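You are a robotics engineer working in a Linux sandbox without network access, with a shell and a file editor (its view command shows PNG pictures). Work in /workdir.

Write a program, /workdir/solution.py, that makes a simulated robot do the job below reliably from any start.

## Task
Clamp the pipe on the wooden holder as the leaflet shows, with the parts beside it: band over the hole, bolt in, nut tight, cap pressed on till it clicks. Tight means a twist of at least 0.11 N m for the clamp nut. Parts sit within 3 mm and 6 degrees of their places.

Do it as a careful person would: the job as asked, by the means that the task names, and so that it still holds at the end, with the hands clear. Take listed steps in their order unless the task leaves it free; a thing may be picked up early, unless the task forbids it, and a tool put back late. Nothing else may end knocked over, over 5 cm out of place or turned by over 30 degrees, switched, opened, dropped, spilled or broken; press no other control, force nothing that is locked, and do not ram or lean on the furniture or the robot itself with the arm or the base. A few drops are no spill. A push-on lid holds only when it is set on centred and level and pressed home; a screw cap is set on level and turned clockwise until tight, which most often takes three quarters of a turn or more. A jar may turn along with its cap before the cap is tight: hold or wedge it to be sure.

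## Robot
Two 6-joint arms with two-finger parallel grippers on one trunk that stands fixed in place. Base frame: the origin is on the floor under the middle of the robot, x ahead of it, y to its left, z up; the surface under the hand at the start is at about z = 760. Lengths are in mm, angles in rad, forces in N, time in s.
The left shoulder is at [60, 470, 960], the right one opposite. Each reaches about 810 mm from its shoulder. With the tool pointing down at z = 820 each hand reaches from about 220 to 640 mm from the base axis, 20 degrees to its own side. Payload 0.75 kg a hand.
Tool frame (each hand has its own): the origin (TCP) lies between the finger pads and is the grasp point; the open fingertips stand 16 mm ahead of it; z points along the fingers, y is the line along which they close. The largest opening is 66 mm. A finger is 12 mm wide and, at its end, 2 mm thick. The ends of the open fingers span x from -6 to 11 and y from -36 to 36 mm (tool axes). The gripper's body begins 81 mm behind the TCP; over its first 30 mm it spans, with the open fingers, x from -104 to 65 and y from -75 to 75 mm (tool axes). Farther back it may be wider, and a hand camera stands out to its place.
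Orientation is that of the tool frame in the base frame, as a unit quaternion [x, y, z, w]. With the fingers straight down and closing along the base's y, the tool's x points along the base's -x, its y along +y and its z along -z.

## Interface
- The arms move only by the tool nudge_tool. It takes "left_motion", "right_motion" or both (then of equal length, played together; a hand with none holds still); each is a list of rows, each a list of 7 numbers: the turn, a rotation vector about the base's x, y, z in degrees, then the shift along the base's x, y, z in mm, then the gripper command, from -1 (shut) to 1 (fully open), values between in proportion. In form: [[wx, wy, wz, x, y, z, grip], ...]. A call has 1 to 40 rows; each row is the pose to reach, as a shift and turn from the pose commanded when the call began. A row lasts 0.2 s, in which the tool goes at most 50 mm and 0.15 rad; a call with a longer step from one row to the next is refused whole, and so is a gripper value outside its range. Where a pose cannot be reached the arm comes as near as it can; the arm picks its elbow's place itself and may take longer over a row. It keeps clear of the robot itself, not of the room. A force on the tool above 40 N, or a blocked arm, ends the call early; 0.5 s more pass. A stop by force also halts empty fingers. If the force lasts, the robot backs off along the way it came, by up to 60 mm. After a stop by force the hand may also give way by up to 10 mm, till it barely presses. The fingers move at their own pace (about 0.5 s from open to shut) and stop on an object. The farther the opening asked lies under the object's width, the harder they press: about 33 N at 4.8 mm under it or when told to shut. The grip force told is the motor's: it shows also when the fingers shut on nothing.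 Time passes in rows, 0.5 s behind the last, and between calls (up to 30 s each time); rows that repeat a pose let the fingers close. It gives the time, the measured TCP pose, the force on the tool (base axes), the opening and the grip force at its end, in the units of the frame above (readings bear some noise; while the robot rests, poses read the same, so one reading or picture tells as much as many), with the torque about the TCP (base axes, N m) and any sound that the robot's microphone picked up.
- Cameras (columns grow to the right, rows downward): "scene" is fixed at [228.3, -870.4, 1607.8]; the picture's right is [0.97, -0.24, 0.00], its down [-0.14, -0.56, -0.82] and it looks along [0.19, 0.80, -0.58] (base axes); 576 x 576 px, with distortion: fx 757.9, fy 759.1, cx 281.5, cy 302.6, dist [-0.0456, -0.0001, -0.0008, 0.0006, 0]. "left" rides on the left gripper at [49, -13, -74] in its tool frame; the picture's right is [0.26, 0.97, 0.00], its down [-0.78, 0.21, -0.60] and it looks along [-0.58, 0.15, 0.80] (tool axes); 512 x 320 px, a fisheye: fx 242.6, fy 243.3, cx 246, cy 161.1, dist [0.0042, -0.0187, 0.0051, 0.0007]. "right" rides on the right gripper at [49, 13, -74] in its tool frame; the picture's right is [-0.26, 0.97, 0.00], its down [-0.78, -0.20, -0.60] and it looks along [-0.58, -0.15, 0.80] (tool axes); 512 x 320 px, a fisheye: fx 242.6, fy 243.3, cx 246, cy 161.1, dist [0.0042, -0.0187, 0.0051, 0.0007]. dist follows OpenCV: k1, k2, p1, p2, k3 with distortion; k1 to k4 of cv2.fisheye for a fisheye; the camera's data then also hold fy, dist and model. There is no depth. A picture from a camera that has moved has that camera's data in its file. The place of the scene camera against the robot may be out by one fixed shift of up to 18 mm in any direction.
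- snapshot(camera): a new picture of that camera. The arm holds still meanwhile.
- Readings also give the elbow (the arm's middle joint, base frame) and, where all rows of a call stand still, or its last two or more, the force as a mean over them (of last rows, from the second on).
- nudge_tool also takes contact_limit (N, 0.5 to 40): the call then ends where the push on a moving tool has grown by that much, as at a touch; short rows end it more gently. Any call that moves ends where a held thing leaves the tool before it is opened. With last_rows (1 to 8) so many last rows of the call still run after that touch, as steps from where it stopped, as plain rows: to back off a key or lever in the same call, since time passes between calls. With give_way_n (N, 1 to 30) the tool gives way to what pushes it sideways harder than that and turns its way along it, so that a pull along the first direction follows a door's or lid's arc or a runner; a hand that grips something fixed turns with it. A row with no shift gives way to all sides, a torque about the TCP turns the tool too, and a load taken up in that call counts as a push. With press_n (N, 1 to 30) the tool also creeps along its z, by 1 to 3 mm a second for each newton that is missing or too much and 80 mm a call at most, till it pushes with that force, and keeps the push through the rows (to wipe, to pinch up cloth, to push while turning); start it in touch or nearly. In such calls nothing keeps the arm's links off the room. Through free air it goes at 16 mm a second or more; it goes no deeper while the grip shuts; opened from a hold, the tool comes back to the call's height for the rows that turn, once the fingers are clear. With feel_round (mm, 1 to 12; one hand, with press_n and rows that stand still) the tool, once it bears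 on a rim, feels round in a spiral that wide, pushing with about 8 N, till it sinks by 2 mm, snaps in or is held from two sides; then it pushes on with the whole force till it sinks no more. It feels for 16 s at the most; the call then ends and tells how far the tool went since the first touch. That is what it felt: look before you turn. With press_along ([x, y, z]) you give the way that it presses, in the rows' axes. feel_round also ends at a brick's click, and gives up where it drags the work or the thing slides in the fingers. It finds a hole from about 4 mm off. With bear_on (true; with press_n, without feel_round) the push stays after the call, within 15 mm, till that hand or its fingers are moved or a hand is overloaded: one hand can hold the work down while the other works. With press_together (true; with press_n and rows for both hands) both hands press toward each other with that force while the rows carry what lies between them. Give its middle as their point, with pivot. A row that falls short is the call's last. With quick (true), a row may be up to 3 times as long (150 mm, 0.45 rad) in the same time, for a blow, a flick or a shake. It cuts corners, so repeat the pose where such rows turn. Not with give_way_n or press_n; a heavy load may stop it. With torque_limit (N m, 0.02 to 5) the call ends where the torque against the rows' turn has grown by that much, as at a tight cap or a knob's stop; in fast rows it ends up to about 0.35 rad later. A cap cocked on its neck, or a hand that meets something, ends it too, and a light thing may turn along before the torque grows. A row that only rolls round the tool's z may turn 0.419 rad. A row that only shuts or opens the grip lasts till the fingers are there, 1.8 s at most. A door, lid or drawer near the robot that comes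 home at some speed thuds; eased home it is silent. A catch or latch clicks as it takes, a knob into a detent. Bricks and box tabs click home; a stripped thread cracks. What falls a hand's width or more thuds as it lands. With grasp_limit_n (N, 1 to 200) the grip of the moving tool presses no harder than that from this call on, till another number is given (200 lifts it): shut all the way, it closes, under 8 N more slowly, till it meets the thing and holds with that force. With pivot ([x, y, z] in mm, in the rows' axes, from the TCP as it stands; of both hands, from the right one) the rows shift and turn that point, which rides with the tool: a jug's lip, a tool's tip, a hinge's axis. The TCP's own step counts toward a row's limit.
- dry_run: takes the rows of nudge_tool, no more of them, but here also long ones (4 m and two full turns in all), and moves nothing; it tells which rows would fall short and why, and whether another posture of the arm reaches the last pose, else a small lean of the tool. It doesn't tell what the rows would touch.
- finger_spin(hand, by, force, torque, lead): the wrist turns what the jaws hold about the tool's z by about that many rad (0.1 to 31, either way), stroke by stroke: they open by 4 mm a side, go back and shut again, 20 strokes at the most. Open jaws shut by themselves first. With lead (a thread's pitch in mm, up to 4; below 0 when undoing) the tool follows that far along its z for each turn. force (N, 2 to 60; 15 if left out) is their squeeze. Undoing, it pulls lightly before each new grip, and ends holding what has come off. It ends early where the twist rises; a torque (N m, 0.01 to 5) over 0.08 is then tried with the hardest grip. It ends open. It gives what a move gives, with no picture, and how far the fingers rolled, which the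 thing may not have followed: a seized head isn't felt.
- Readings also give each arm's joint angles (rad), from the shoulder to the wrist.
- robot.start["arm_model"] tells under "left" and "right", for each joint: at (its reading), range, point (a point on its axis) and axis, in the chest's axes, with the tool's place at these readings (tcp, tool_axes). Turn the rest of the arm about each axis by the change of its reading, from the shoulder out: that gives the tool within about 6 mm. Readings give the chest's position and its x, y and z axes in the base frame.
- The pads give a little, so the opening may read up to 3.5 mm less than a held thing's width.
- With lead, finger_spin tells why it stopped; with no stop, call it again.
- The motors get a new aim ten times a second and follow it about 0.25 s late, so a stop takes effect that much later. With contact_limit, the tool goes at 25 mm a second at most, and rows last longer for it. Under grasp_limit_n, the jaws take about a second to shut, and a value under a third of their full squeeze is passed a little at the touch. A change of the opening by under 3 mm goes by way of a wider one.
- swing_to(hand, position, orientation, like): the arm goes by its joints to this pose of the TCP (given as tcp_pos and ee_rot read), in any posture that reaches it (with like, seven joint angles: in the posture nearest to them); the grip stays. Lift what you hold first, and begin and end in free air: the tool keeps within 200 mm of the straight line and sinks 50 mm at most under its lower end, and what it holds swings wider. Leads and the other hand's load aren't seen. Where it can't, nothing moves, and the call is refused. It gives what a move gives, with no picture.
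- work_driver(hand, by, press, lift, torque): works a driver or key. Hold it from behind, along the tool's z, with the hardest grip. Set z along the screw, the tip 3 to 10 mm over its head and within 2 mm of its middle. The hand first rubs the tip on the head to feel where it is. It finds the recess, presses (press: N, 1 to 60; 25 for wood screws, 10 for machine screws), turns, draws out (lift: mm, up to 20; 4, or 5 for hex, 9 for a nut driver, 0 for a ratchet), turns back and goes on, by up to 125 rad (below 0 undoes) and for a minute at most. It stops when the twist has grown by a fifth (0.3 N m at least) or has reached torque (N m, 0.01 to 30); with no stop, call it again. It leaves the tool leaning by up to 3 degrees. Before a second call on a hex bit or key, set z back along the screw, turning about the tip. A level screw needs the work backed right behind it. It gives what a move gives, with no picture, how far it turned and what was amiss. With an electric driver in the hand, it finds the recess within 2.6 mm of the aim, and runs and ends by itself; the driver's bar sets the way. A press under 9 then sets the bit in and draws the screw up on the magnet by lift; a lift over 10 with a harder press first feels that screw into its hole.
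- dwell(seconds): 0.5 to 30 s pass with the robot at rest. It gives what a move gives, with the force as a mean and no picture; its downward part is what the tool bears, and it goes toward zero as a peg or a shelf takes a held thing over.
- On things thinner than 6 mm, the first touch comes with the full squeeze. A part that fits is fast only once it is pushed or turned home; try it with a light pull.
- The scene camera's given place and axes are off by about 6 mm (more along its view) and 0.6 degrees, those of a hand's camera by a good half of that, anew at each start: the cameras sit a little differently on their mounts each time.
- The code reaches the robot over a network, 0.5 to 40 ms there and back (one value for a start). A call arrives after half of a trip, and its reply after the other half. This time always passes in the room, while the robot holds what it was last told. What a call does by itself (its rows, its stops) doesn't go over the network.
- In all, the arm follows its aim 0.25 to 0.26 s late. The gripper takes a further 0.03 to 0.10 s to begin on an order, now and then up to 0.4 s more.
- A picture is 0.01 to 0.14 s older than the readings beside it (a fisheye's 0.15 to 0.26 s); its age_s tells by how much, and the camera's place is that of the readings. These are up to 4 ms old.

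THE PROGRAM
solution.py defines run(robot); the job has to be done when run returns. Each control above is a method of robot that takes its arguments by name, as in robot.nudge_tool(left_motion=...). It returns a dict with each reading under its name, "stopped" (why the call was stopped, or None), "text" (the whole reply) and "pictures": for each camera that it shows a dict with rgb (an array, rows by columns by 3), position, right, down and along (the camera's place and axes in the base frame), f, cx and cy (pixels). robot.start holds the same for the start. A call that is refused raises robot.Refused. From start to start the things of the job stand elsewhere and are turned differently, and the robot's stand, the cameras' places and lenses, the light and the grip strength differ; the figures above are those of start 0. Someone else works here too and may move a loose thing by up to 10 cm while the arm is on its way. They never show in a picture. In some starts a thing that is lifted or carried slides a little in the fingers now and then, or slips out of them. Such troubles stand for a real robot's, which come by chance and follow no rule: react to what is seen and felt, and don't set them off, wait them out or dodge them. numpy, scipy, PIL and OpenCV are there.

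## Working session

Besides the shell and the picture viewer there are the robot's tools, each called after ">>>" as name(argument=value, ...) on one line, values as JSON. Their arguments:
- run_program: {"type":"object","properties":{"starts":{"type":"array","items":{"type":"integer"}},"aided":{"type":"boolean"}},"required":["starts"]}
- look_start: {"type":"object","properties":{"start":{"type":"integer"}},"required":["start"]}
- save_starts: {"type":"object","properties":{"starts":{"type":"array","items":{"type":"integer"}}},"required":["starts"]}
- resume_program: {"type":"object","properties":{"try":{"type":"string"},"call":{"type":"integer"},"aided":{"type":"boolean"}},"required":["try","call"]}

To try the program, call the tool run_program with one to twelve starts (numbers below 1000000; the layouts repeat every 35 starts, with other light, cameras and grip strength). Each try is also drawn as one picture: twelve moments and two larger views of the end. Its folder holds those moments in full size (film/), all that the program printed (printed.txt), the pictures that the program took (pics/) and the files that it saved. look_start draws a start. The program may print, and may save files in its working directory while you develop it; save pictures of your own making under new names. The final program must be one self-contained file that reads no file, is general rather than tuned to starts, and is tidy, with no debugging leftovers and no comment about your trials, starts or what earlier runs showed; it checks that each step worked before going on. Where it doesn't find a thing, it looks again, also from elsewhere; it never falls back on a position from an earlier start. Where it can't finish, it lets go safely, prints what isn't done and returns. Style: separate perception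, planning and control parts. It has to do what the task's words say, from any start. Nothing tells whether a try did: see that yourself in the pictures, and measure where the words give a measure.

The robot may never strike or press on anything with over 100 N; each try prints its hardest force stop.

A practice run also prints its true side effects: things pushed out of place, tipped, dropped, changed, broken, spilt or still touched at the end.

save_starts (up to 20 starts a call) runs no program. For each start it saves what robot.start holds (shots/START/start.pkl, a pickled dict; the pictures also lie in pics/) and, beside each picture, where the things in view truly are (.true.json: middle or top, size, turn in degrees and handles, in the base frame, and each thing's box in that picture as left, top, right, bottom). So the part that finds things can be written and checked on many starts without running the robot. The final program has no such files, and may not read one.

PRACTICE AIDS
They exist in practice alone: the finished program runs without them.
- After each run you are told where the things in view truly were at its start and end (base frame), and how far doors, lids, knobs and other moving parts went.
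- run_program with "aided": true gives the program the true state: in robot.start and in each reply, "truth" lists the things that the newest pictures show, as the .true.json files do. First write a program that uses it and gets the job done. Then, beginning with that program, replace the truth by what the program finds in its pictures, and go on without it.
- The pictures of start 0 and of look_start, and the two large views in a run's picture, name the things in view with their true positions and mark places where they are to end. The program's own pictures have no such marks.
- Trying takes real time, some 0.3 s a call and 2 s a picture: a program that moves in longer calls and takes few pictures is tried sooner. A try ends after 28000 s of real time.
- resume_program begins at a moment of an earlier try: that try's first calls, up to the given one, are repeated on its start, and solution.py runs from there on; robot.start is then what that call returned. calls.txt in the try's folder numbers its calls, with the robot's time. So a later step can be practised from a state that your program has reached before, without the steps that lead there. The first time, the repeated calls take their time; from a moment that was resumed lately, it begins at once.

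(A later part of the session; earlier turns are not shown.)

```bash
cd /workdir && cat src/f_eyes.py src/g_search.py
```

```text
# ======================================================================================
# Perception: looking at things with the hands' cameras
# ======================================================================================


class Eyes:
    """Takes pictures and brings what they show into the belief."""

    def __init__(self, robot, belief, arms):
        self.robot, self.belief, self.arms = robot, belief, arms
        self.necks = 0.0   # the votes of all pictures on the turn of the standing bolt's neck

    def picture(self, side, data=None):
        """A picture of a hand's camera; open fingers in it show how the camera is mounted."""
        data = data or self.robot.snapshot(camera=side)['pictures'][side]
        picture, camera, gap = Picture(data), side + ' camera', self.arms[side].gap
        picture.side, picture.camera = side, camera
        if gap > 20 and not self.arms[side].holding:
            fit = locate(picture, finger_edges(gap), self.belief.at(side, camera),
                         self.belief.doubt(side, camera) + spread(0.3, 0.1), tries=600, keep=1)
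            if fit.support > 0.5:
                self.belief.learn(camera, side, fit.at, 0.3 * fit.info, 0.3 * fit.pull)
        picture.forget_maps()
        mask_fingers(picture, self.belief.at(camera, side), gap)
        picture.joints = self.belief.joints[side]
        return picture

    def in_the_way(self, picture, name):
        """(pose, solids) of all that may hide a thing, in the camera's frame."""
        belief, hand = self.belief, other_side(picture.side)
        return [(belief.at(other, picture.camera), solids) for other, solids in
                [*SHAPES.items(), (hand, hand_solids(self.arms[hand].gap))]
                if other != name and other in belief.known]

    def fit(self, picture, name, slack=0.0):
        at = self.belief.at(name, picture.camera)
        doubt = 1.5 * self.belief.doubt(name, picture.camera) + FIT_ERROR + slack
        return locate(picture, SHAPES[name], at, doubt, seen_from(at, self.in_the_way(picture, name)),
                      tries=1000, keep=2)

    def see(self, picture, name, least=0.25, slack=0.0):
        """Looks for a thing where it is believed to be; tells how surely it was there, or 0."""
        fit = self.fit(picture, name, slack)
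        if fit.support < least or fit.count < 20:
            return 0.0
        self.belief.loosen(name, slack)
        self.belief.learn(picture.camera, name, fit.at, fit.info, fit.pull)
        if name == 'bolt' and self.belief.parents[name] == 'holder':
            self.read_neck(picture)
        return fit.support

    def see_held(self, pictures, name, in_plain_view=True):
        """Sees how a part sits in the fingers, in which it may have slid or swung."""
        self.belief.loosen(name, spread(0.3, 1.0))
        if not any([self.see(picture, name) for picture in pictures]) and in_plain_view:
            any(self.see(picture, name, 0.35, spread(2.5, 1 if name == 'nut' else 8)) for picture in pictures)
        self.centre_in_fingers(name)

    def allow_swing(self, name):
        """A held part that has met something may have swung between the pads."""
        pads = inverse(self.belief.values[name]) @ pose(10 * Z)
        self.belief.loosen(name, carried(pads, spread((0.5, 0, 0.5), 8 * Y)))

    def centre_in_fingers(self, name):
        """The pads keep a round part's axis midway between them, more exactly than a picture shows."""
        at = self.belief.values[name]
        axis = at[:3, 1 if name == 'band' else 2]
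        grip = at[:3, 3] + axis * (axis @ (12 * Z - at[:3, 3]))
        if abs(axis[1]) < 0.15 and abs(grip[1]) < 5:
            centred = pose(grip * (1, 0, 1), turn(np.cross(axis, axis * (1, 0, 1))))
            self.belief.values[name] = centred @ pose(-grip) @ at

    def read_neck(self, picture):
        at = self.belief.at('bolt', 'holder')
        if at[2, 2] > 0.9:
            self.necks += neck_scores(picture, self.belief.at('holder', picture.camera) @ pose(at[:3, 3]))
            self.belief.reframe('bolt', spin(Z, wrap(NECK_TURNS[self.necks.argmax()] - yaw_of(at), np.pi / 2)))

    def mouth_vote(self, picture):
        """Above zero if the cap's open end, which is darker inside its rim, is the one that it is thought to be."""
        at = self.belief.at('cap', picture.camera)
        facing = unit(inverse(at)[:3, 3] - CAP_SIDE / 2 * Z)[2]
        pixels = picture.project(apply(at, np.array([circle(0, 0, CAP_SIDE * (facing > 0), r, 16) for r in (9, 15)])))
        if abs(facing) < 0.3 or picture.shows(pixels).mean() < 0.8:
            return 0.0
        inside, rim = np.median(picture.sample(picture.light, pixels), 1)
        return facing * np.clip(inside / rim - 1.04 + 0.21 * abs(facing), -0.1, 0.06)

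    def discover(self, picture, name, guesses, cov, least):
        """The pose of a large thing near one of many guesses, or None; all in the base frame."""
        camera = self.belief.at(picture.camera)
        guesses = [at for at in inverse(camera) @ guesses
                   if picture.shows(picture.project(apply(at, BULK[name][:, :3]))).mean() > 0.2]
        fits = best_fits(picture, SHAPES[name], guesses, cov, self.in_the_way(picture, name), 3)
        return camera @ fits[0].at if fits and fits[0].support > least and fits[0].count > 45 else None

    def stand(self, picture, name, at, cov):
        """Takes in a thing that was newly found standing at a pose."""
        self.belief.put(name, None, at, cov)
        self.see(picture, name)

    def find_holder(self, picture):
        guesses = [pose((x, y, TABLE_Z)) for x in range(420, 601, 60) for y in range(-60, 321, 60)]
        at = self.discover(picture, 'holder', guesses, spread((22, 22, 6), (2, 2, 5)), 0.36)
        if at is not None:
            self.stand(picture, 'holder', upright(at), spread((100, 100, 0.3), (0.01, 0.01, 10)))

    def find_leaflet(self, picture):
        guesses = [self.belief.at('holder') @ pose((x, y, 0)) @ spin(Z, yaw * DEG)
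                   for x in (130, 180) for y in range(-80, 161, 60) for yaw in (-16, 0, 16)]
        at = self.discover(picture, 'leaflet', guesses, spread((16, 20, 3), (1, 1, 5)), 0.38)
        if at is not None:
            self.stand(picture, 'leaflet', upright(at), spread((15, 15, 0.3), (0.1, 0.1, 3)))

    def on_table(self, name, at, shift, degrees):
        """A part rests on the table at about this pose."""
        self.belief.put(name, 'holder', self.belief.at(None, 'holder') @ at, sliding(at, shift, degrees))
        if name == 'bolt':
            self.necks = 0.0

    def find_flats(self, picture):
        """Finds how the nut is turned, whatever was thought of that before."""
        at = self.belief.at('nut', picture.camera)
        cov = 1.5 * self.belief.doubt('nut', picture.camera)
        cov[5], cov[:, 5] = 0, 0
        guesses = [at @ spin(Z, angle * DEG) for angle in (-30, -15, 0, 15)]
        fit = best_fits(picture, NUT, guesses, cov + spread(0.3, (0, 0, 6)),
                        self.in_the_way(picture, 'nut'), 4)[0]
        self.belief.reframe('nut', spin(Z, yaw_of(inverse(at) @ fit.at)))
        self.belief.loosen('nut', spread(0, (0, 0, 4)))

    # ---- parts on the holder, which can move in few ways only ----

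    def band_on_pipe(self, y, roll):
        """The band hangs on the pipe, along which it slides and round which it rolls."""
        self.belief.put('band', 'holder', hanging(y, roll), spread((0.15, 1, 0.15), (0.2, 2, 0.3)))

    def bolt_in_slot(self, x):
        """The bolt stands on the block, with its neck in the band's slot."""
        band = self.belief.at('band', 'holder')
        self.belief.put('bolt', 'band', inverse(band) @ pose((np.clip(x, -48, BOLT_X + 0.5), band[1, 3], BOLT_Z)),
                        spread((0.6, 0.4, 0.3), 0.7))

    def nut_on_bolt(self, height, yaw):
        """The nut is on the bolt's thread, at this height and turn."""
        self.belief.put('nut', 'bolt', pose((height - BOLT_Z) * Z) @ spin(Z, yaw),
                        spread((0.3, 0.3, 0.7), (0.5, 0.5, 4)))

    def best_place(self, pictures, name, places, shifts, costs=0.0):
        """Of some places on the holder, each moved by each shift, the one that suits the pictures."""
        scores = -np.asarray(costs)
        for picture in pictures:
            holder, others = self.belief.at('holder', picture.camera), self.in_the_way(picture, name)
            scores = scores + [scan(picture, SHAPES[name], at, shifts @ holder[:3, :3].T, seen_from(at, others))
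                               for at in holder @ np.array(places)]
        place, shift = np.unravel_index(scores.argmax(), scores.shape)
        return pose(shifts[shift]) @ places[place]

    def confirm(self, pictures, name):
        return max(self.see(picture, name, 0.15) for picture in pictures)

    def find_band_on_pipe(self, pictures):
        y = np.clip(self.belief.at('band', 'holder')[1, 3], -90, 10)
        for _ in range(2):
            shifts = np.arange(-45, min(46, 34 - y))
            at = self.best_place(pictures, 'band', [hanging(y, roll) for roll in np.arange(-35, 23, 2.5)],
                                 np.outer(shifts, Y), 0.008 * np.abs(shifts))
            y, before = at[1, 3], y
            if abs(y - before) < 12:
                break
        self.band_on_pipe(y, roll_of(at))
        return self.confirm(pictures, 'band')

    def find_bolt_in_slot(self, pictures):
        """Besides the bolt itself, it counts that its head keeps the band's lugs from drooping."""
        raised = np.clip(roll_of(self.belief.at('band', 'holder')) - DROOP / 2, -4, 2.5)
        y = self.belief.at('band', 'holder')[1, 3]
        places = [pose((x, y, BOLT_Z)) for x in np.arange(BOLT_X + 0.5, -48, -0.5)]
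        self.bolt_in_slot(self.best_place(pictures, 'bolt', places, np.outer((-0.5, 0, 0.5), Y))[0, 3])
        return self.confirm(pictures, 'bolt') + 0.03 * raised

    def find_nut_on_bolt(self, pictures, heights=np.linspace(NUT_SEAT, THREAD_START, 6), cost_of_shift=0.04):
        x, y, _ = self.belief.at('bolt', 'holder')[:3, 3]
        places = [pose((x, y, z)) @ spin(Z, yaw * DEG) for z in heights for yaw in range(0, 60, 10)]
        shifts = np.arange(BOLT_X + 0.5, -46, -0.5) - x
        at = self.best_place(pictures, 'nut', places, np.outer(shifts, X), cost_of_shift * np.abs(shifts))
        self.bolt_in_slot(at[0, 3])
        self.nut_on_bolt(at[2, 3], yaw_of(at))
        return self.confirm(pictures, 'nut')

    def find_cap_on_pipe(self, pictures):
        at = self.best_place(pictures, 'cap', [on_pipe('cap', 12)], np.outer(np.arange(-8, 9, 0.5), Y))
        self.belief.put('cap', 'holder', at, spread((0.4, 0.4, 0.7), 1))
        return self.confirm(pictures, 'cap')

    def find_mounted(self, pictures, name):
        """Finds a part on the holder; tells how surely it is there."""
        return {'band': self.find_band_on_pipe, 'bolt': self.find_bolt_in_slot,
                'nut': self.find_nut_on_bolt, 'cap': self.find_cap_on_pipe}[name](pictures)


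def hanging(y, roll):
    return pose((0, y, BAND_Z)) @ spin(Y, roll * DEG)


def upright(at):
    return pose((*at[:2, 3], TABLE_Z), turn(Z * yaw_of(at)))


def roll_of(band):
    """By how many degrees the band's lugs are raised."""
    return np.arctan2(band[0, 2], band[2, 2]) / DEG


NECK_TURNS = np.arange(-45, 45) * DEG


def neck_scores(picture, at):
    """How well each turn of the square neck suits the lines where its faces meet the bolt's head."""
    eye = inverse(at)[:3, 3]
    step = 0.5 * np.linalg.norm(eye) / picture.focal[0]
    angles = (NECK_TURNS[:, None] + np.arange(4) * np.pi / 2).ravel()
    faces = np.c_[np.cos(angles), np.sin(angles), 0 * angles][:, None, None]
    off, along = np.linspace(-0.8, 0.8, 9), np.linspace(-4.3, 4.3, 15)
    points = 5 * Z + faces * (4.6 + off)[:, None, None] + np.cross(Z, faces) * along[:, None]
    outer, inner = (picture.project(apply(at, points + s * faces)) for s in (step, -step))
    change = (picture.sample(picture.features, outer) - picture.sample(picture.features, inner)) \
        * (1, 2, 1) * (picture.shows(outer) & picture.shows(inner))[..., None]
    lines = (np.linalg.norm(change.mean(2), axis=-1) * (1 - 0.3 * off ** 2)).max(1).reshape(-1, 4)
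    facing = np.maximum(faces @ unit(eye * (1, 1, 0)), 0).reshape(-1, 4)
    return (lines * facing).sum(1) / facing.sum(1)

# ======================================================================================
# Perception: searching the table
# ======================================================================================

PALE_TOPS = {'band': (13, 26), 'cap': (16, 26), 'socket': (9.5, 64), 'bolt': (10, 5),
             'nut': (7.7, 8)}   # the radius and height of what stands out from the wood


class Survey:
    """Pictures of the table or the board, laid onto one grid in which pale things stand out from the wood."""

    CELL = 2.0

    def __init__(self, belief, middle, reach, on_board=False):
        self.belief, self.pictures, self.on_board = belief, [], on_board
        self.floor = TABLE_Z + BOARD_Z * on_board
        self.corner = np.subtract(middle[:2], reach)
        count = np.int32(np.multiply(reach, (2, 2)) / self.CELL)
        self.cells = self.corner + self.CELL * np.moveaxis(np.indices(count), 0, -1)

    def add(self, *pictures):
        """Adds pictures, and places all of them by what is now known of the arms."""
        for picture in pictures:
            white = picture.rgb.min(2) > 245
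            picture.glare = white.mean()
            picture.usable[cv2.blur(np.float32(white), (81, 81)) > 0.45] = 0
            self.pictures.append(picture)
        for picture in self.pictures:
            picture.forget_maps()
            picture.at = self.belief.tool_at(picture.side, picture.joints) \
                @ self.belief.at(picture.camera, picture.side)

    def glare(self, side):
        """The share of a camera's pictures that is overexposed."""
        return np.mean([picture.glare for picture in self.pictures if picture.side == side] or 0)

    def over_board(self, places):
        holder = self.belief.at('holder')
        return np.all(np.abs((places - holder[:2, 3]) @ holder[:2, :2] - (-13, 20)) < (50, 131), -1)

    def open_places(self):
        """Points where a loose part may lie."""
        places = self.cells[6::12, 6::12].reshape(-1, 2)
        points = np.c_[places, np.full(len(places), self.floor + 10)]
        taken = self.over_board(places) != self.on_board
        if not self.on_board:
            taken |= self.over_board(places - (25, 0))
        if 'leaflet' in self.belief.known:
            x, y, _ = apply(self.belief.at(None, 'leaflet'), points).T
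            taken |= (x > -85) & (y > -150)
        return points[~taken]

    def views_of(self, points):
        return sum((self.shown(picture, points, 340)[0] for picture in self.pictures), np.zeros(len(points)))

    @staticmethod
    def shown(picture, points, within=400):
        """Which of these points the picture shows near and steep enough, and at which pixels."""
        local = apply(inverse(picture.at), points)
        pixels, far = picture.project(local), np.linalg.norm(local, axis=-1)
        steep = picture.at[2, 3] - points[..., 2] > 0.5 * far
        return picture.shows(pixels) & (far < within) & steep, pixels

    def layer(self, picture, height, image):
        """One of a picture's features on the grid at a height, and where it is shown."""
        points = np.dstack([self.cells, np.full(self.cells.shape[:2], self.floor + height)])
        shown, pixels = self.shown(picture, points)
        return picture.sample(image, pixels), shown

    def standing_out(self, name):
        """How much each cell looks like the part's middle, over all pictures."""
        radius, height = np.divide(PALE_TOPS[name], (self.CELL, 1))
        size = 2 * int(0.8 * radius) + 1
        disc = cv2.getStructuringElement(cv2.MORPH_ELLIPSE, (size, size))
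        ring = np.round(circle(0, 0, 0, 1.25 * radius + 2)[:8, :2]).astype(int)
        total, views = 0.0, 0.7
        for picture in self.pictures:
            grey, shown = self.layer(picture, height, picture.grey)
            shown = cv2.erode(np.uint8(shown), disc)
            soft = cv2.blur(grey, (3, 3))
            around = np.sort([np.roll(soft, step, (0, 1)) for step in ring], 0)
            inside = np.minimum(cv2.filter2D(grey, -1, disc / disc.sum()), 0.09)
            gain = inside - around[3 if name == 'band' else 5]
            gain = cv2.dilate(np.maximum(gain, 0), np.ones((3, 3), np.uint8))
            total, views = total + shown * gain / (gain + 0.06), views + shown
        return cv2.GaussianBlur(total / views, (0, 0), 1.0)

    def taken(self, name):
        """Balls that fill the other things, as far as they stand out over the floor."""
        found = np.vstack([np.c_[apply(self.belief.at(other), bulk[:, :3]), bulk[:, 3]]
                           for other, bulk in BULK.items() if other != name and other in self.belief.known])
        return found[found[:, 2] + found[:, 3] > self.floor + 3]

    def has_room(self, name, at):
        """Whether a part can be at a pose, or would be inside another thing there."""
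        own, taken = BULK[name], self.taken(name)
        apart = np.linalg.norm(apply(at, own[:, :3])[:, None] - taken[:, :3], axis=2)
        return np.all(apart > 0.6 * own[:, 3:] + 0.8 * np.minimum(taken[:, 3], 17))

    def candidates(self, name, shunned, count):
        """The likeliest places of a part, away from other things and from shunned places."""
        score, places = self.standing_out(name), []
        score[self.over_board(self.cells) != self.on_board] = 0
        for x, y, _, radius in [*self.taken(name), *((*p, self.floor, 4) for p in shunned)]:
            self._blank(score, (x, y), radius + 0.5 * PALE_TOPS[name][0])
        while len(places) < count and score.max() > max(0.15, 0.55 * places[0][0] if places else 0):
            cell = np.unravel_index(score.argmax(), score.shape)
            places.append((score[cell], self.cells[cell]))
            self._blank(score, self.cells[cell], 2.2 * PALE_TOPS[name][0])
        return places

    def _blank(self, score, place, radius):
        row, col = np.round((place - self.corner) / self.CELL)
        cv2.circle(score, (int(col), int(row)), int(radius / self.CELL), 0, -1)

    def find(self, name, shunned=(), ways=slice(None), count=3):
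        """(worth, pose) of the place and pose that suit the pictures best."""
        belief, best = self.belief, (0.0, None)
        things = [(belief.at(other), SHAPES[other]) for other in SHAPES
                  if other != name and other in belief.known]
        for score, place in self.candidates(name, shunned, count):
            top = np.r_[place, self.floor + PALE_TOPS[name][1]]
            rim = np.vstack([top, circle(*top, 35 if name == 'band' else 16)])
            pictures = sorted((p for p in self.pictures if self.shown(p, top)[0]),
                              key=lambda p: np.linalg.norm(p.at[:3, 3] - top)
                              / self.shown(p, rim)[0].mean() ** 2)[:3]
            if not pictures:
                continue
            first, fits = pictures[0], []
            back = inverse(first.at)
            for way in range(len(RESTS[name]))[ways]:
                guesses = resting_poses(name, *place, self.floor, slice(way, way + 1))
                cov = sliding(guesses[0], 14 if name == 'band' else 3.5, 13)
                fits += best_fits(first, SHAPES[name], back @ guesses, cov,
                                  [(back @ at, solids) for at, solids in things])[:len(guesses)]
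            for fit in fits:
                at = first.at @ fit.at
                if not self.has_room(name, at):
                    continue
                others = [(inverse(at) @ there, solids) for there, solids in things]
                seen = [fit] + [locate(p, SHAPES[name], inverse(p.at) @ at, sliding(at, 2.5, 5), others,
                                       tries=500, keep=1) for p in pictures[1:]]
                support = (sum(f.support * f.count for f in seen) + 0.2 * 30) \
                    / (sum(f.count for f in seen) + 30)
                best = max(best, (support + 0.4 * score, at), key=lambda b: b[0])
            for picture in pictures:
                picture.forget_maps()
        return best

    def bare_wood(self):
        """A function that tells how far places are from anything not seen to be bare wood."""
        wood, views = 0.0, 0.01
        for picture in self.pictures:
            (light, _), (grey, shown) = (self.layer(picture, 0, image) for image in (picture.light, picture.grey))
            if shown.any():
                white = light > 1.2
                weight = shown * np.where(white, 0.2, 1)
                wood = wood + weight * (white | (grey < 0.35 * np.percentile(grey[shown], 30)))
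                views = views + weight
        clear = cv2.medianBlur(np.uint8(wood / views > 0.45), 7)
        room = cv2.distanceTransform(np.pad(clear, 1), cv2.DIST_L2, 3)[1:-1, 1:-1] * self.CELL
        corner, last = self.corner, np.subtract(room.shape, 1)
        return lambda places: room[tuple(np.clip((places - corner) / Survey.CELL, 0, last).astype(int).T)]
```

```bash
cd /workdir && sed -n 1,330p src/n_job.py
```

```text
# ======================================================================================
# The job
# ======================================================================================

AWAY = {'band': -Y, 'bolt': -X, 'nut': Z, 'cap': -Y}   # how each part comes off the holder again
WATCH = {   # what the other hand looks at: the point, the dip, and the bearings of left and right
    'band': ((0, PIPE_END + 10, PIPE_Z), 30, (-45, 30)),
    'bolt': ((-45, -20, 45), 20, (-40, 60)),
    'nut': ((BOLT_X, 0, 62), 20, (-40, 60)),
    'cap': ((0, PIPE_END, PIPE_Z), 30, (-45, 30)),
}
HOOK_DEPTHS = {'band': 2.5, 'cap': 0.0}   # how far over the pipe's end a mouth is when its lip is lowered
HOOK_Y = -38.5   # the band's slot is beside the block here, and its far prong still rests on it


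class Fitting:
    """A part in one hand on its way to its place, while the other hand's camera watches.

    Places are poses of the part in the holder's frame.
    """

    def __init__(self, hands, side, name, turn_of_part):
        self.hands, self.belief, self.eyes = hands, hands.belief, hands.eyes
        self.side, self.arm, self.name, self.turn = side, hands.arms[side], name, turn_of_part
        self.watched, self.in_plain_view = False, True
        self.grip = self.belief.at(name, side)

    @property
    def at(self):
        return self.belief.at(self.name, 'holder') @ inverse(self.turn)

    @property
    def nose(self):
        """The point of the part that goes in first, in the tool frame."""
        return (self.belief.at(self.name, self.side) @ MOUTHS.get(self.name, np.eye(4)))[:3, 3]

    def tool(self, place):
        tool = self.hands.held_at(self.side, self.belief.at('holder') @ place @ self.turn)
        reached = self.belief.tool_at(self.side, self.belief.joints_for(self.side, tool))
        if np.linalg.norm((reached - tool)[:3, 3]) > 6:
            raise Trouble(f'held like this, the {self.name} does not reach its place')
        return tool

    def approach(self, place):
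        self.hands.make_way(self.side, [self.tool(p) for p in (place, *WORK[self.name])])
        self.hands.go(self.side, self.tool(place))
        self.look()

    def watch(self):
        point, dip, bearings = WATCH[self.name]
        side = other_side(self.side)
        self.watched = self.hands.view(side, apply(self.belief.at('holder'), point), 175,
                                       bearing=bearings[SIDES.index(side)], dip=dip, stiffness=2)

    def move(self, places, pace, **how):
        tools = [self.tool(place) for place in np.reshape(places, (-1, 4, 4))]
        if not self.arm.line(tools, pace, **{'rest': 1, **how}):
            raise Trouble(f'the {self.name} ran into something')

    def step(self, place, within=1.0, pace=1.5):
        if not self.arm.step(self.tool(place), within, self.nose, pace, rest=1):
            raise Trouble(f'the {self.name} ran into something')

    def settle(self, place, within):
        self.arm.settle(self.tool(place), within, self.nose)

    def look(self, touched=False):
        """Takes pictures, and follows the holder, the band on it and the held part in them."""
        eyes, held = self.eyes, self.arm.holding
        pictures = [eyes.picture(side) for side in [self.side] + [other_side(self.side)] * self.watched]
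        for picture in pictures:
            eyes.see(picture, 'holder')
        if 'band' in self.belief.mounted and held != 'band' and self.name != 'cap':
            eyes.find_band_on_pipe(pictures)
        if touched:
            eyes.allow_swing(held)
        if held:
            eyes.see_held(pictures, held, self.in_plain_view)
        return pictures

    def check_grip(self):
        if np.linalg.norm(twist_of(inverse(self.grip) @ self.belief.at(self.name, self.side))[3:]) > 16 * DEG:
            raise Trouble(f'the {self.name} has swung in the fingers')

    def back_out(self):
        away = AWAY[self.name]
        way = away @ (WORK[self.name][0][:3, 3] - self.at[:3, 3])
        if way > -5:
            self.arm.relax()
            self.move(pose((way + 5) * away) @ self.at, 4)

    def leave(self, opening, way=45.0):
        """Lets go of the part, which now is on the holder, and looks at it from a little way off."""
        self.hands.let_go(self.side, opening)
        self.belief.mounted.add(self.name)
        self.hands.back_off(self.side, way)
        return self.look()


class Job:
    """The four steps of the leaflet, each of which checks its work and can be tried again."""

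    def __init__(self, robot):
        self.hands = Hands(robot)
        self.belief, self.eyes, self.scout = self.hands.belief, self.hands.eyes, Scout(self.hands)
        self.steps = {'band': self.fit_band, 'bolt': self.fit_bolt, 'nut': self.fit_nut, 'cap': self.fit_cap}
        self.done, self.work, self.clicked = set(), None, False
        self.nut_allowances = iter((2.1, 2.5))   # a first result near the limit is bettered

    def place_of(self, name):
        return self.belief.at(name, 'holder')

    @property
    def band_y(self):
        return self.place_of('band')[1, 3]

    @property
    def band_roll(self):
        return roll_of(self.place_of('band'))

    def fetch(self, name):
        """Gets a part into a hand that can bring it to its place."""
        hands, chooser, misses = self.hands, self.hands.chooser, 0
        for _ in range(9):
            mounted = name in self.belief.mounted
            if not mounted:
                self.scout.locate(name)
            plan = chooser.plan(name, direct=mounted)
            if plan is None:
                if not mounted:
                    self.scout.shun(name)
                raise Lost(f'no arm can bring the {name} to its place')
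            side, grasp, alike, stop = plan
            self.belief.reframe(name, alike)
            if not hands.pick(side, name, grasp, FAINT if misses else CLEAR):
                misses += 1
                if misses % 3 == 0:
                    self.scout.shun(name)
                continue
            if not mounted:
                hands.lift(side)
            if stop is not None:
                hands.put_down(side, stop)
                continue
            turn_of_part = chooser.turn_as_mounted(name) if mounted else chooser.turn_at_work(side, name, grasp)
            if turn_of_part is not None:
                self.work = Fitting(hands, side, name, turn_of_part)
                return self.work
            hands.lay_aside(side)
        raise Trouble(f'the {name} did not get into the right hand')

    def slip_on(self, work):
        """Hooks a part's upper lip over the pipe's end, levels the part and pushes it on."""
        work.approach(on_pipe(work.name, -18, 5, NOSES[work.name]))
        work.watch()
        work.look()
        for deeper, beside in ((0, 0.8), (-2, 2), (1.5, 0.8), (-1, -0.5)):
            if self.try_mouth(work, NOSES[work.name], HOOK_DEPTHS[work.name] + deeper, beside):
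                return
        raise Trouble(f'the {work.name} did not go onto the pipe')

    def try_mouth(self, work, nose, depth, beside):
        """A soft arm glances off the pipe's end to one side, so the mouth is aimed a little to the other."""
        def place(*how, share=1.0):
            return pose(share * beside * (X if work.side == 'left' else -X)) @ on_pipe(work.name, *how)

        work.move(place(-10, 5, nose), 4)
        work.look()
        work.check_grip()
        work.settle(place(-8, 5, nose), (1, 2.5, 1.5))
        work.move([place(depth, 5, nose), place(depth + 2, -3, nose), place(9, -2, 4),
                   place(16, -0.5, share=0)], 2, touching=True)
        work.look(touched=True)
        if is_on_pipe(work.name, work.at, 9):
            return True
        work.move(place(-13, 5, nose), 4, touching=True)
        work.look(touched=True)
        return False

    # ---- the band ----

    def fit_band(self):
        work = self.fetch('band')
        if 'band' in self.belief.mounted:
            work.watch()
        else:
            self.slip_on(work)
            self.belief.mounted.add('band')
        along = self.belief.at('holder')[:3, 1]
        for y in (max(self.band_y, -55), -1):
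            if self.band_y < -8:
                work.move(pose((0, y, PIPE_Z - 0.5)) @ spin(Y, DEG), 5, touching=True, force=5 * along)
            work.look()
        for _ in range(4):
            if abs(self.band_y) < 1.3:
                break
            work.arm.shove(pose(-self.band_y * along) @ work.arm.tool, (np.inf, 0.9, np.inf))
            work.look()
        work.leave(45)
        if abs(self.band_y) > 2.7 or self.band_roll < DROOP - 6:
            raise Trouble('the band is not over the hole')

    # ---- the bolt ----
    # The loose band's lower lug lies on the block, so that the bolt's head cannot get under it
    # there. The band is therefore pushed to the block's edge, hooked from below, and brought back.

    def fit_bolt(self):
        work = self.fetch('bolt')
        if 'bolt' in self.belief.mounted:
            work.in_plain_view = False
            work.watch()
            work.move(pose(2 * Z) @ work.at, 1.5)
            self.square_neck(work)
        else:
            work.approach(pose((-43, self.band_y + 28, 82)))
            work.watch()
            self.shove_band(work)
            self.hook_band(work)
        self.carry_band(work)
        self.seat_bolt(work)

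    def watch_band(self, work):
        work.look()
        if self.band_roll < DROOP - 10:
            raise Trouble('the band has fallen off the block')

    def shove_band(self, work):
        work.move([pose((-41, self.band_y + 28, z)) for z in (70, 45)], 6)
        work.look()
        work.settle(pose((-41, self.band_y + 28, 43)), (2, 4, 1.5))
        if self.band_y > -25:
            work.move(pose((-41, -13, 43)), 4, rest=2)
            self.watch_band(work)
        for _ in range(6):
            if self.band_y < HOOK_Y + 1.7:
                return
            y = min(work.at[1, 3], self.band_y + 20.4) + HOOK_Y + 0.3 - self.band_y
            work.arm.shove(work.tool(pose((-41, y, 43))), (4, 1.2, 3), work.nose)
            self.watch_band(work)
        raise Trouble('the band did not slide')

    def hook_band(self, work):
        """Brings the bolt's head up under the lower lug, and its neck into the slot."""
        def place(x, z=None):
            grip = apply(self.belief.at(work.side, 'bolt'), BOLT_PAD)[2]
            return pose((x, np.clip(self.band_y, HOOK_Y - 3, HOOK_Y), z or 42 - grip / 2))

        y = self.band_y
        work.move([pose(p) for p in ((-43, y + 27, 43), (-66, y + 27, 44))], 6)
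        for _ in range(3):
            work.move([pose((-66, HOOK_Y - 2, 44)), pose(-2 * Y) @ place(-65), pose(-Y) @ place(-61)], 5)
            self.watch_band(work)
            work.settle(place(-60), (2, 1, 1))
            work.step(place(-50))
            self.watch_band(work)
            work.step(pose((-49, self.band_y, 40.5)), (1, 1, 2))
            self.watch_band(work)
            if self.band_roll > DROOP + 3:
                work.in_plain_view = False
                work.step(pose((-41.5, self.band_y, 40.5)))
                self.watch_band(work)
                if work.at[0, 3] > -45:
                    return
            work.move([pose((x, HOOK_Y + 1.5, 42)) for x in (work.at[0, 3], -66)], 3)
            work.in_plain_view = True
            self.watch_band(work)
        raise Trouble('the bolt did not get under the lug')

    def square_neck(self, work):
        """Turns the bolt to and fro, so that the slot's sides set its neck square in the fingers."""
        work.move([work.at @ spin(Z, angle * DEG) for angle in (9, -9, 0)], 5)
        self.watch_band(work)

    def carry_band(self, work):
        for _ in range(5):
            x, y = min(work.at[0, 3], BOLT_X - 3), work.at[1, 3] - self.band_y
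            if abs(self.band_y) > 10:
                work.move([pose((x, work.at[1, 3], 41.5)), pose((x, y - 1, 41.5))], 3)
            else:
                work.settle(pose((x, y, BOLT_Z + 1.3)), (2, 1, 0.9))
            self.watch_band(work)
            if abs(self.band_y) < 1.3 and abs(work.at[2, 3] - BOLT_Z - 1.3) < 1.2:
                return
        if abs(self.band_y) > 2.7:
            raise Trouble('the band did not come along with the bolt')

    def seat_bolt(self, work):
        y = work.at[1, 3] - self.band_y
        work.step(pose((BOLT_X - 6.5, y, BOLT_Z + 1.5)))
        self.square_neck(work)
        work.step(pose((BOLT_X - 2.5, y, BOLT_Z + 1.3)))
        work.step(pose((BOLT_X + 1, y, BOLT_Z + 1)))
        work.step(pose((min(BOLT_X + 0.5, work.at[0, 3] + 1), y, BOLT_Z - 0.5)), (1, 1, 1.5), 1)
        work.leave(24)
        if not self.scout.review(('band', 'bolt')).get('bolt'):
            raise Trouble('the bolt is not in the slot')
        if self.place_of('bolt')[0, 3] < BOLT_X - 5.5 or abs(self.band_y) > 6:
            raise Trouble('the bolt is not home')

    # ---- the nut ----

    def fit_nut(self):
        spanner = self.reach_for_nut() if 'nut' in self.belief.mounted else None
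        spanner = spanner or self.start_nut(self.fetch('nut'))
        spanner.tighten()
        spanner.true_up()
        self.hands.back_off(spanner.arm.side)
        self.scout.review(('band', 'bolt', 'nut'))
        allowed = next(self.nut_allowances, 2.9)
        if abs(self.band_y) > allowed or self.place_of('nut')[0, 3] < BOLT_X - allowed:
            raise Trouble('the tight nut is not in its place')

    def reach_for_nut(self):
        """Goes back to a nut that is on the bolt, and loosens it a little; None if it is not there."""
        height = max(NUT_SEAT, self.place_of('nut')[2, 3] - 1.5)
        spanner = min((Spanner(Fitting(self.hands, side, 'nut', np.eye(4)), height) for side in SIDES),
                      key=lambda spanner: spanner.lean)
        self.work = work = spanner.work
        spanner.book()
        work.arm.set_gap(NUT_GAP, 1)
        self.hands.go(work.side, spanner.stance(30, spanner.bearing))
        work.watch()
        self.eyes.find_nut_on_bolt(work.look()[:1])
        flats = spanner.bearing + wrap(yaw_of(self.belief.at('nut')) - spanner.bearing, FLAT)
        work.arm.line(spanner.stance(16, flats), 4)
        work.arm.settle(spanner.stance(15, flats), (1.2, 1.2, 3), NUT_PAD)
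        work.arm.step(spanner.stance(1, flats), (1, 1, 2), NUT_PAD, 3)
        if not spanner.feel_for_nut():
            self.belief.drop('nut')
```

```bash
cd /workdir && sed -n 330,490p src/n_job.py; cat src/m_spanner.py
```

```text
            self.belief.drop('nut')
            self.hands.back_off(work.side)
            return None
        spanner.turn(-FLAT / 2)
        spanner.release()
        return spanner

    def start_nut(self, work):
        """Sets the nut on the bolt and turns it; if it has caught, it lifts the band's lugs."""
        def place(height, beside=0.0):
            x, y, _ = self.place_of('bolt')[:3, 3]
            return pose((x + beside, y, BOLT_Z + BOLT_H + height))

        spanner = Spanner(work)
        work.approach(place(25))
        work.in_plain_view = False
        spanner.book()
        work.watch()
        for beside in (0, 0, -2.5, 2, -5):
            work.move(place(11, beside), 4)
            work.look()
            work.settle(place(6, beside), (1.5, 1.5, 1.5))
            work.look()
            work.settle(place(5, beside), (0.8, 0.8, 2.5))
            work.step(place(-4, beside), (0.7, 0.7, 3))
            spanner.height = THREAD_START
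            spanner.note_pivot()
            spanner.turn(FLAT)
            work.turn = pose(rot=self.place_of('nut')[:3, :3])
            work.step(pose(7 * Z) @ work.at, (1, 1, 2))
            work.look()
            if self.band_roll > 5:
                break
            work.turn = spin(Z, yaw_of(work.turn))
            work.move([place(14), place(14) @ spin(Z, FLAT)], 6)
            work.turn = spin(Z, yaw_of(self.place_of('nut')))
        else:
            raise Trouble('the nut did not catch the thread')
        work.step(pose((BOLT_X, work.at[1, 3] - self.band_y, THREAD_START - 0.5)))
        work.arm.unhand()
        self.belief.mounted.add('nut')
        spanner.release()
        return spanner

    # ---- the cap ----

    def fit_cap(self):
        work = self.fetch('cap')
        work.arm.heard = ''
        if 'cap' in self.belief.mounted:
            work.watch()
        else:
            self.slip_on(work)
        work.move(on_pipe('cap', CAP_DEPTH + 2, -0.3), 2, touching=True, rest=2)
        self.press_cap(work)
        if not self.eyes.find_cap_on_pipe(work.leave(50, 60)) or not self.cap_is_home():
            raise Trouble('the cap is not home')

    def press_cap(self, work):
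        work.look()
        if not is_on_pipe('cap', work.at, 8):
            raise Trouble('the cap is not on the pipe')
        along = self.belief.at('holder')[:3, 1]
        for force in (11, 18, 24, 31, 38, None):
            self.clicked = any(sound in work.arm.heard for sound in ('snap', 'click'))
            if self.clicked:
                return
            if force:
                work.arm.push(force * along, self.belief.at('cap')[:3, 3])
        raise Trouble('the cap did not click')

    def cap_is_home(self):
        return self.clicked and depth_on_pipe('cap', self.place_of('cap')) > CAP_DEPTH - 3

    # ---- the whole ----

    def free_hands(self):
        """Sets down or lets go of what the hands hold, and brings them out of the way."""
        hands, work = self.hands, self.work
        for side, arm in hands.arms.items():
            if arm.holding and arm.holding not in self.belief.mounted:
                if work and work.name == arm.holding:
                    work.back_out()
                hands.lay_aside(side)
            elif arm.holding:
                hands.let_go(side, arm.gap + 14)
            elif arm.gap < NUT_GAP - 2:
                arm.set_gap(NUT_GAP)
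            if hands.planner.room(side, arm.tool)[0] < 12:
                hands.back_off(side)
        hands.planner.booked = {side: [] for side in SIDES}
        for side in SIDES:
            hands.park(side)

    def take_stock(self, name):
        """After a step went wrong: sees what is on the holder, and which steps still stand."""
        belief, doubtful = self.belief, {}
        if name in belief.slots and (name not in belief.known or name in belief.mounted - {'nut'}):
            doubtful[name] = self.place_of(name)
        if self.work and name == 'nut' and name not in belief.mounted:
            doubtful['bolt'] = self.place_of('bolt')
        self.work = None
        seen = self.scout.review(belief.mounted.union(doubtful))
        if 'nut' in doubtful:   # it shows poorly on the bolt, so the fingers will feel for it there
            seen['nut'] = seen.get('bolt') and np.linalg.norm((doubtful['nut'] - WORK['nut'][0])[:3, 3]) < 25
        for part, there in seen.items():
            if there:
                belief.mounted.add(part)
            elif part in doubtful:
                belief.put(part, 'holder', doubtful[part], spread(30, 30))
                belief.drop(part)
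        self.done &= belief.mounted
        if 'band' in self.done and (self.band_roll < DROOP - 10
                                    or self.band_y < -10 and 'bolt' not in belief.known):
            self.done.discard('band')
        if 'cap' in belief.mounted and self.cap_is_home():
            self.done.add('cap')

    def missing(self):
        return [name for name in self.steps if name not in self.done]

    def run(self):
        failed, patience = None, 16
        while patience > 0:
            name = failed
            try:
                if failed:
                    self.free_hands()
                if self.hands.chooser.bare is None:
                    self.scout.look_round()
                elif failed:
                    self.take_stock(failed)
                for name in self.missing():
                    self.steps[name]()
                    self.done.add(name)
                    self.work = None
                break
            except Trouble as trouble:
                print(f'Setback: {trouble}.')
                failed = name or 'band'
                patience -= 5 if isinstance(trouble, Lost) else 1
        self.finish()

    def finish(self):
        for _ in range(3):
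            try:
                self.free_hands()
                break
            except Trouble as trouble:
                print(f'Setback: {trouble}.')
        print('Not done: ' + ', '.join(self.missing()) + '.' if self.missing() else 'The pipe is clamped.')


def run(robot):
    Job(robot).run()

# ======================================================================================
# Control: running the nut down with the fingers
# ======================================================================================

PITCH = 1.59
FLAT = np.pi / 3
NUT_GAP = 24.0   # the fingers clear the nut's corners, and still pass the band's tube
TIGHT = 0.25     # N m as read: the 0.11 asked for, the wrist's own friction, and a margin


class Spanner:
    """Turns the nut stroke by stroke with the wrist alone.

    The fingertips stay just over the lug. Bolt and band slide along with the nut, so it also serves
    as the handle by which they are kept in their places.
    """

    def __init__(self, work, height=THREAD_START):
        self.work, self.arm, self.belief, self.height = work, work.arm, work.belief, height
        self.pivot = NUT_PAD   # the point of the hand that lies on the nut's axis
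        self.bearing = np.arctan2(*(self.belief.at('bolt')[:3, 3] - SHOULDERS[work.side])[1::-1])
        self.lean, self.sway = 0, 0.0
        while self.lean < 14 and solve(work.side, self.stance(0, self.bearing))[2] < 0.72:
            self.lean += 2
        self.most_flats = 5 if self.lean < 3 else 3 if self.lean < 7 else 1
        if self.most_flats == 1:
            self.sway = 0.41 * np.tan(self.lean * DEG)

    def stance(self, over=0.0, heading=None):
        """The tool's pose for turning the nut. A hand that must lean far keeps its jaws level."""
        x, y, _ = self.belief.at('nut' if 'nut' in self.belief.mounted else 'bolt', 'holder')[:3, 3]
        z = NUT_SEAT + 5.5 + 0.5 * max(0, self.height - NUT_SEAT) + self.lean / 12 + over
        swing = wrap((heading_of(self.arm.tool) if heading is None else heading) - self.bearing)
        aside = np.tan(np.clip(swing, -SWING, SWING)) if self.sway else 0
        rot = turn(Z * self.bearing) @ turn((aside * X - Y) * self.lean * DEG) @ turn(Z * swing) @ DOWN
        return pose(apply(self.belief.at('holder'), (x, y, z)), rot) @ pose(-NUT_PAD)

    def book(self):
        """Keeps the other arm away from all that the hand sweeps."""
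        self.work.hands.make_way(self.arm.side, self.stance(5, self.bearing) @ turns(8))

    @property
    def held(self):
        """The x and y on the holder of the nut that the fingers hold."""
        return apply(self.belief.at(self.arm.side, 'holder'), self.pivot)[:2]

    def note_pivot(self):
        """The fingers centre the nut between them, but not along their width."""
        nut = self.belief.at('nut', self.arm.side)
        x = apply(nut, (0, 0, NUT_H / 2))[0]
        self.pivot = np.r_[np.clip(x, 0, 2 * NUT_PAD[0]), NUT_PAD[1:]]

    def feel_for_nut(self, flats=0):
        """Turns the open hand back for a stroke of so many flats; tells whether it closed on the nut."""
        arm = self.arm
        arm.settle(self.stance(), (2.2, 2.2, 2), NUT_PAD, 3)
        back = np.round(arm.q[5] / FLAT + min(flats / 2 + 0.1, 2.3))
        if back:
            arm.roll(-FLAT * back, NUT_PAD, sway=self.sway)
        for lower in (0, 1.5):
            goal = self.stance(-lower)
            if not arm.settle(goal, 1.3, NUT_PAD, 10) and np.linalg.norm(arm.miss(goal, NUT_PAD)[:3]) > 4:
                raise Trouble('the fingers did not get to the nut')
            if 11 < arm.set_gap(0, 3) < 17:
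                self.note_pivot()
                return True
            arm.set_gap(NUT_GAP)
        return False

    def take_hold(self, flats=0):
        if not self.feel_for_nut(flats):
            raise Trouble('the fingers did not find the nut')

    def slide(self, place, within, **how):
        """Slides the held nut to an x and y on the holder."""
        way = self.belief.at('holder')[:3, :2] @ (place - self.held)
        self.arm.shove(pose(way) @ self.arm.tool, (*within, np.inf), self.pivot, **how)

    def centre(self, nearly_down):
        """Keeps the bolt in the slot and the band over the hole.

        A push on the slot's end would tip the bolt or raise the lugs, until the nut holds both down.
        """
        x = self.held[0]
        if nearly_down:
            self.slide((max(x, BOLT_X + 0.3), 0), (1.0, 1.2), most=(3, 3, 0))
        elif roll_of(self.belief.at('band', 'holder')) > 5:
            self.slide((min(x, BOLT_X - 2.5), self.held[1]), (1.0, 3))
        else:
            self.slide((max(x, BOLT_X - 1.5), 0), (2.0, 4))

    def turn(self, angle, **options):
        """Turns the held nut; tells whether it went all the way."""
        before = self.arm.q[5]
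        free = self.arm.roll(angle, self.pivot, sway=self.sway, **options)
        self.height -= PITCH * (self.arm.q[5] - before) / (1 + self.sway) / (2 * np.pi)
        if self.arm.gap < 11:
            raise Trouble('the fingers slipped off the nut')
        return free

    def wrench(self):
        """Turns on by small steps, short of slipping over the corners; tells whether the nut stood the twist."""
        arm, gap, most = self.arm, self.arm.gap, 0.0
        for k in range(12):
            self.turn(1.6 * DEG, unwind=k == 0)
            most = max(most, arm.twist)
            giving = most > TIGHT and arm.twist < most - 0.04
            if most > TIGHT + 0.07 or giving or arm.gap > gap + 0.5 or arm.q[5] > 3.05:
                break
        return most > TIGHT

    def release(self):
        """Opens the fingers, and sees where nut and band have got to."""
        eyes, x = self.work.eyes, self.held[0]
        self.arm.set_gap(NUT_GAP)
        from_above = self.work.look()[:1]
        eyes.bolt_in_slot(x)
        eyes.find_nut_on_bolt(from_above, [max(NUT_SEAT, self.height)], 0.15)

    def tighten(self):
        """Runs the nut down till it stands the twist, and does so again in a fresh grip."""
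        firm = False
        for _ in range(48 // self.most_flats + 10):
            free_flats = int((self.height - NUT_SEAT - 0.4) / (PITCH / 6))
            nearly_down = free_flats < 1
            flats = 0 if firm else min(2 if nearly_down else free_flats, self.most_flats)
            self.take_hold(flats)
            stiff = firm or self.height < NUT_SEAT - 1
            if not firm:
                self.centre(nearly_down)
                stiff |= not self.turn(flats * FLAT / 2 - self.arm.q[5],
                                       pace=0.06 if nearly_down else 0.13, torque_limit=0.1)
            before, firm = firm, stiff and self.wrench()
            self.release()
            if before and firm:
                return
        raise Trouble('the nut did not get tight')

    def true_up(self):
        """Takes the tight nut as a handle, and leaves the band right over the hole."""
        for _ in range(4):
            y = np.mean([self.belief.at(name, 'holder')[1, 3] for name in ('band', 'nut')])
            if abs(y) < 1.3:
                return
            self.take_hold()
            self.slide((self.held[0], 0), (3, 0.7))
            self.release()
```

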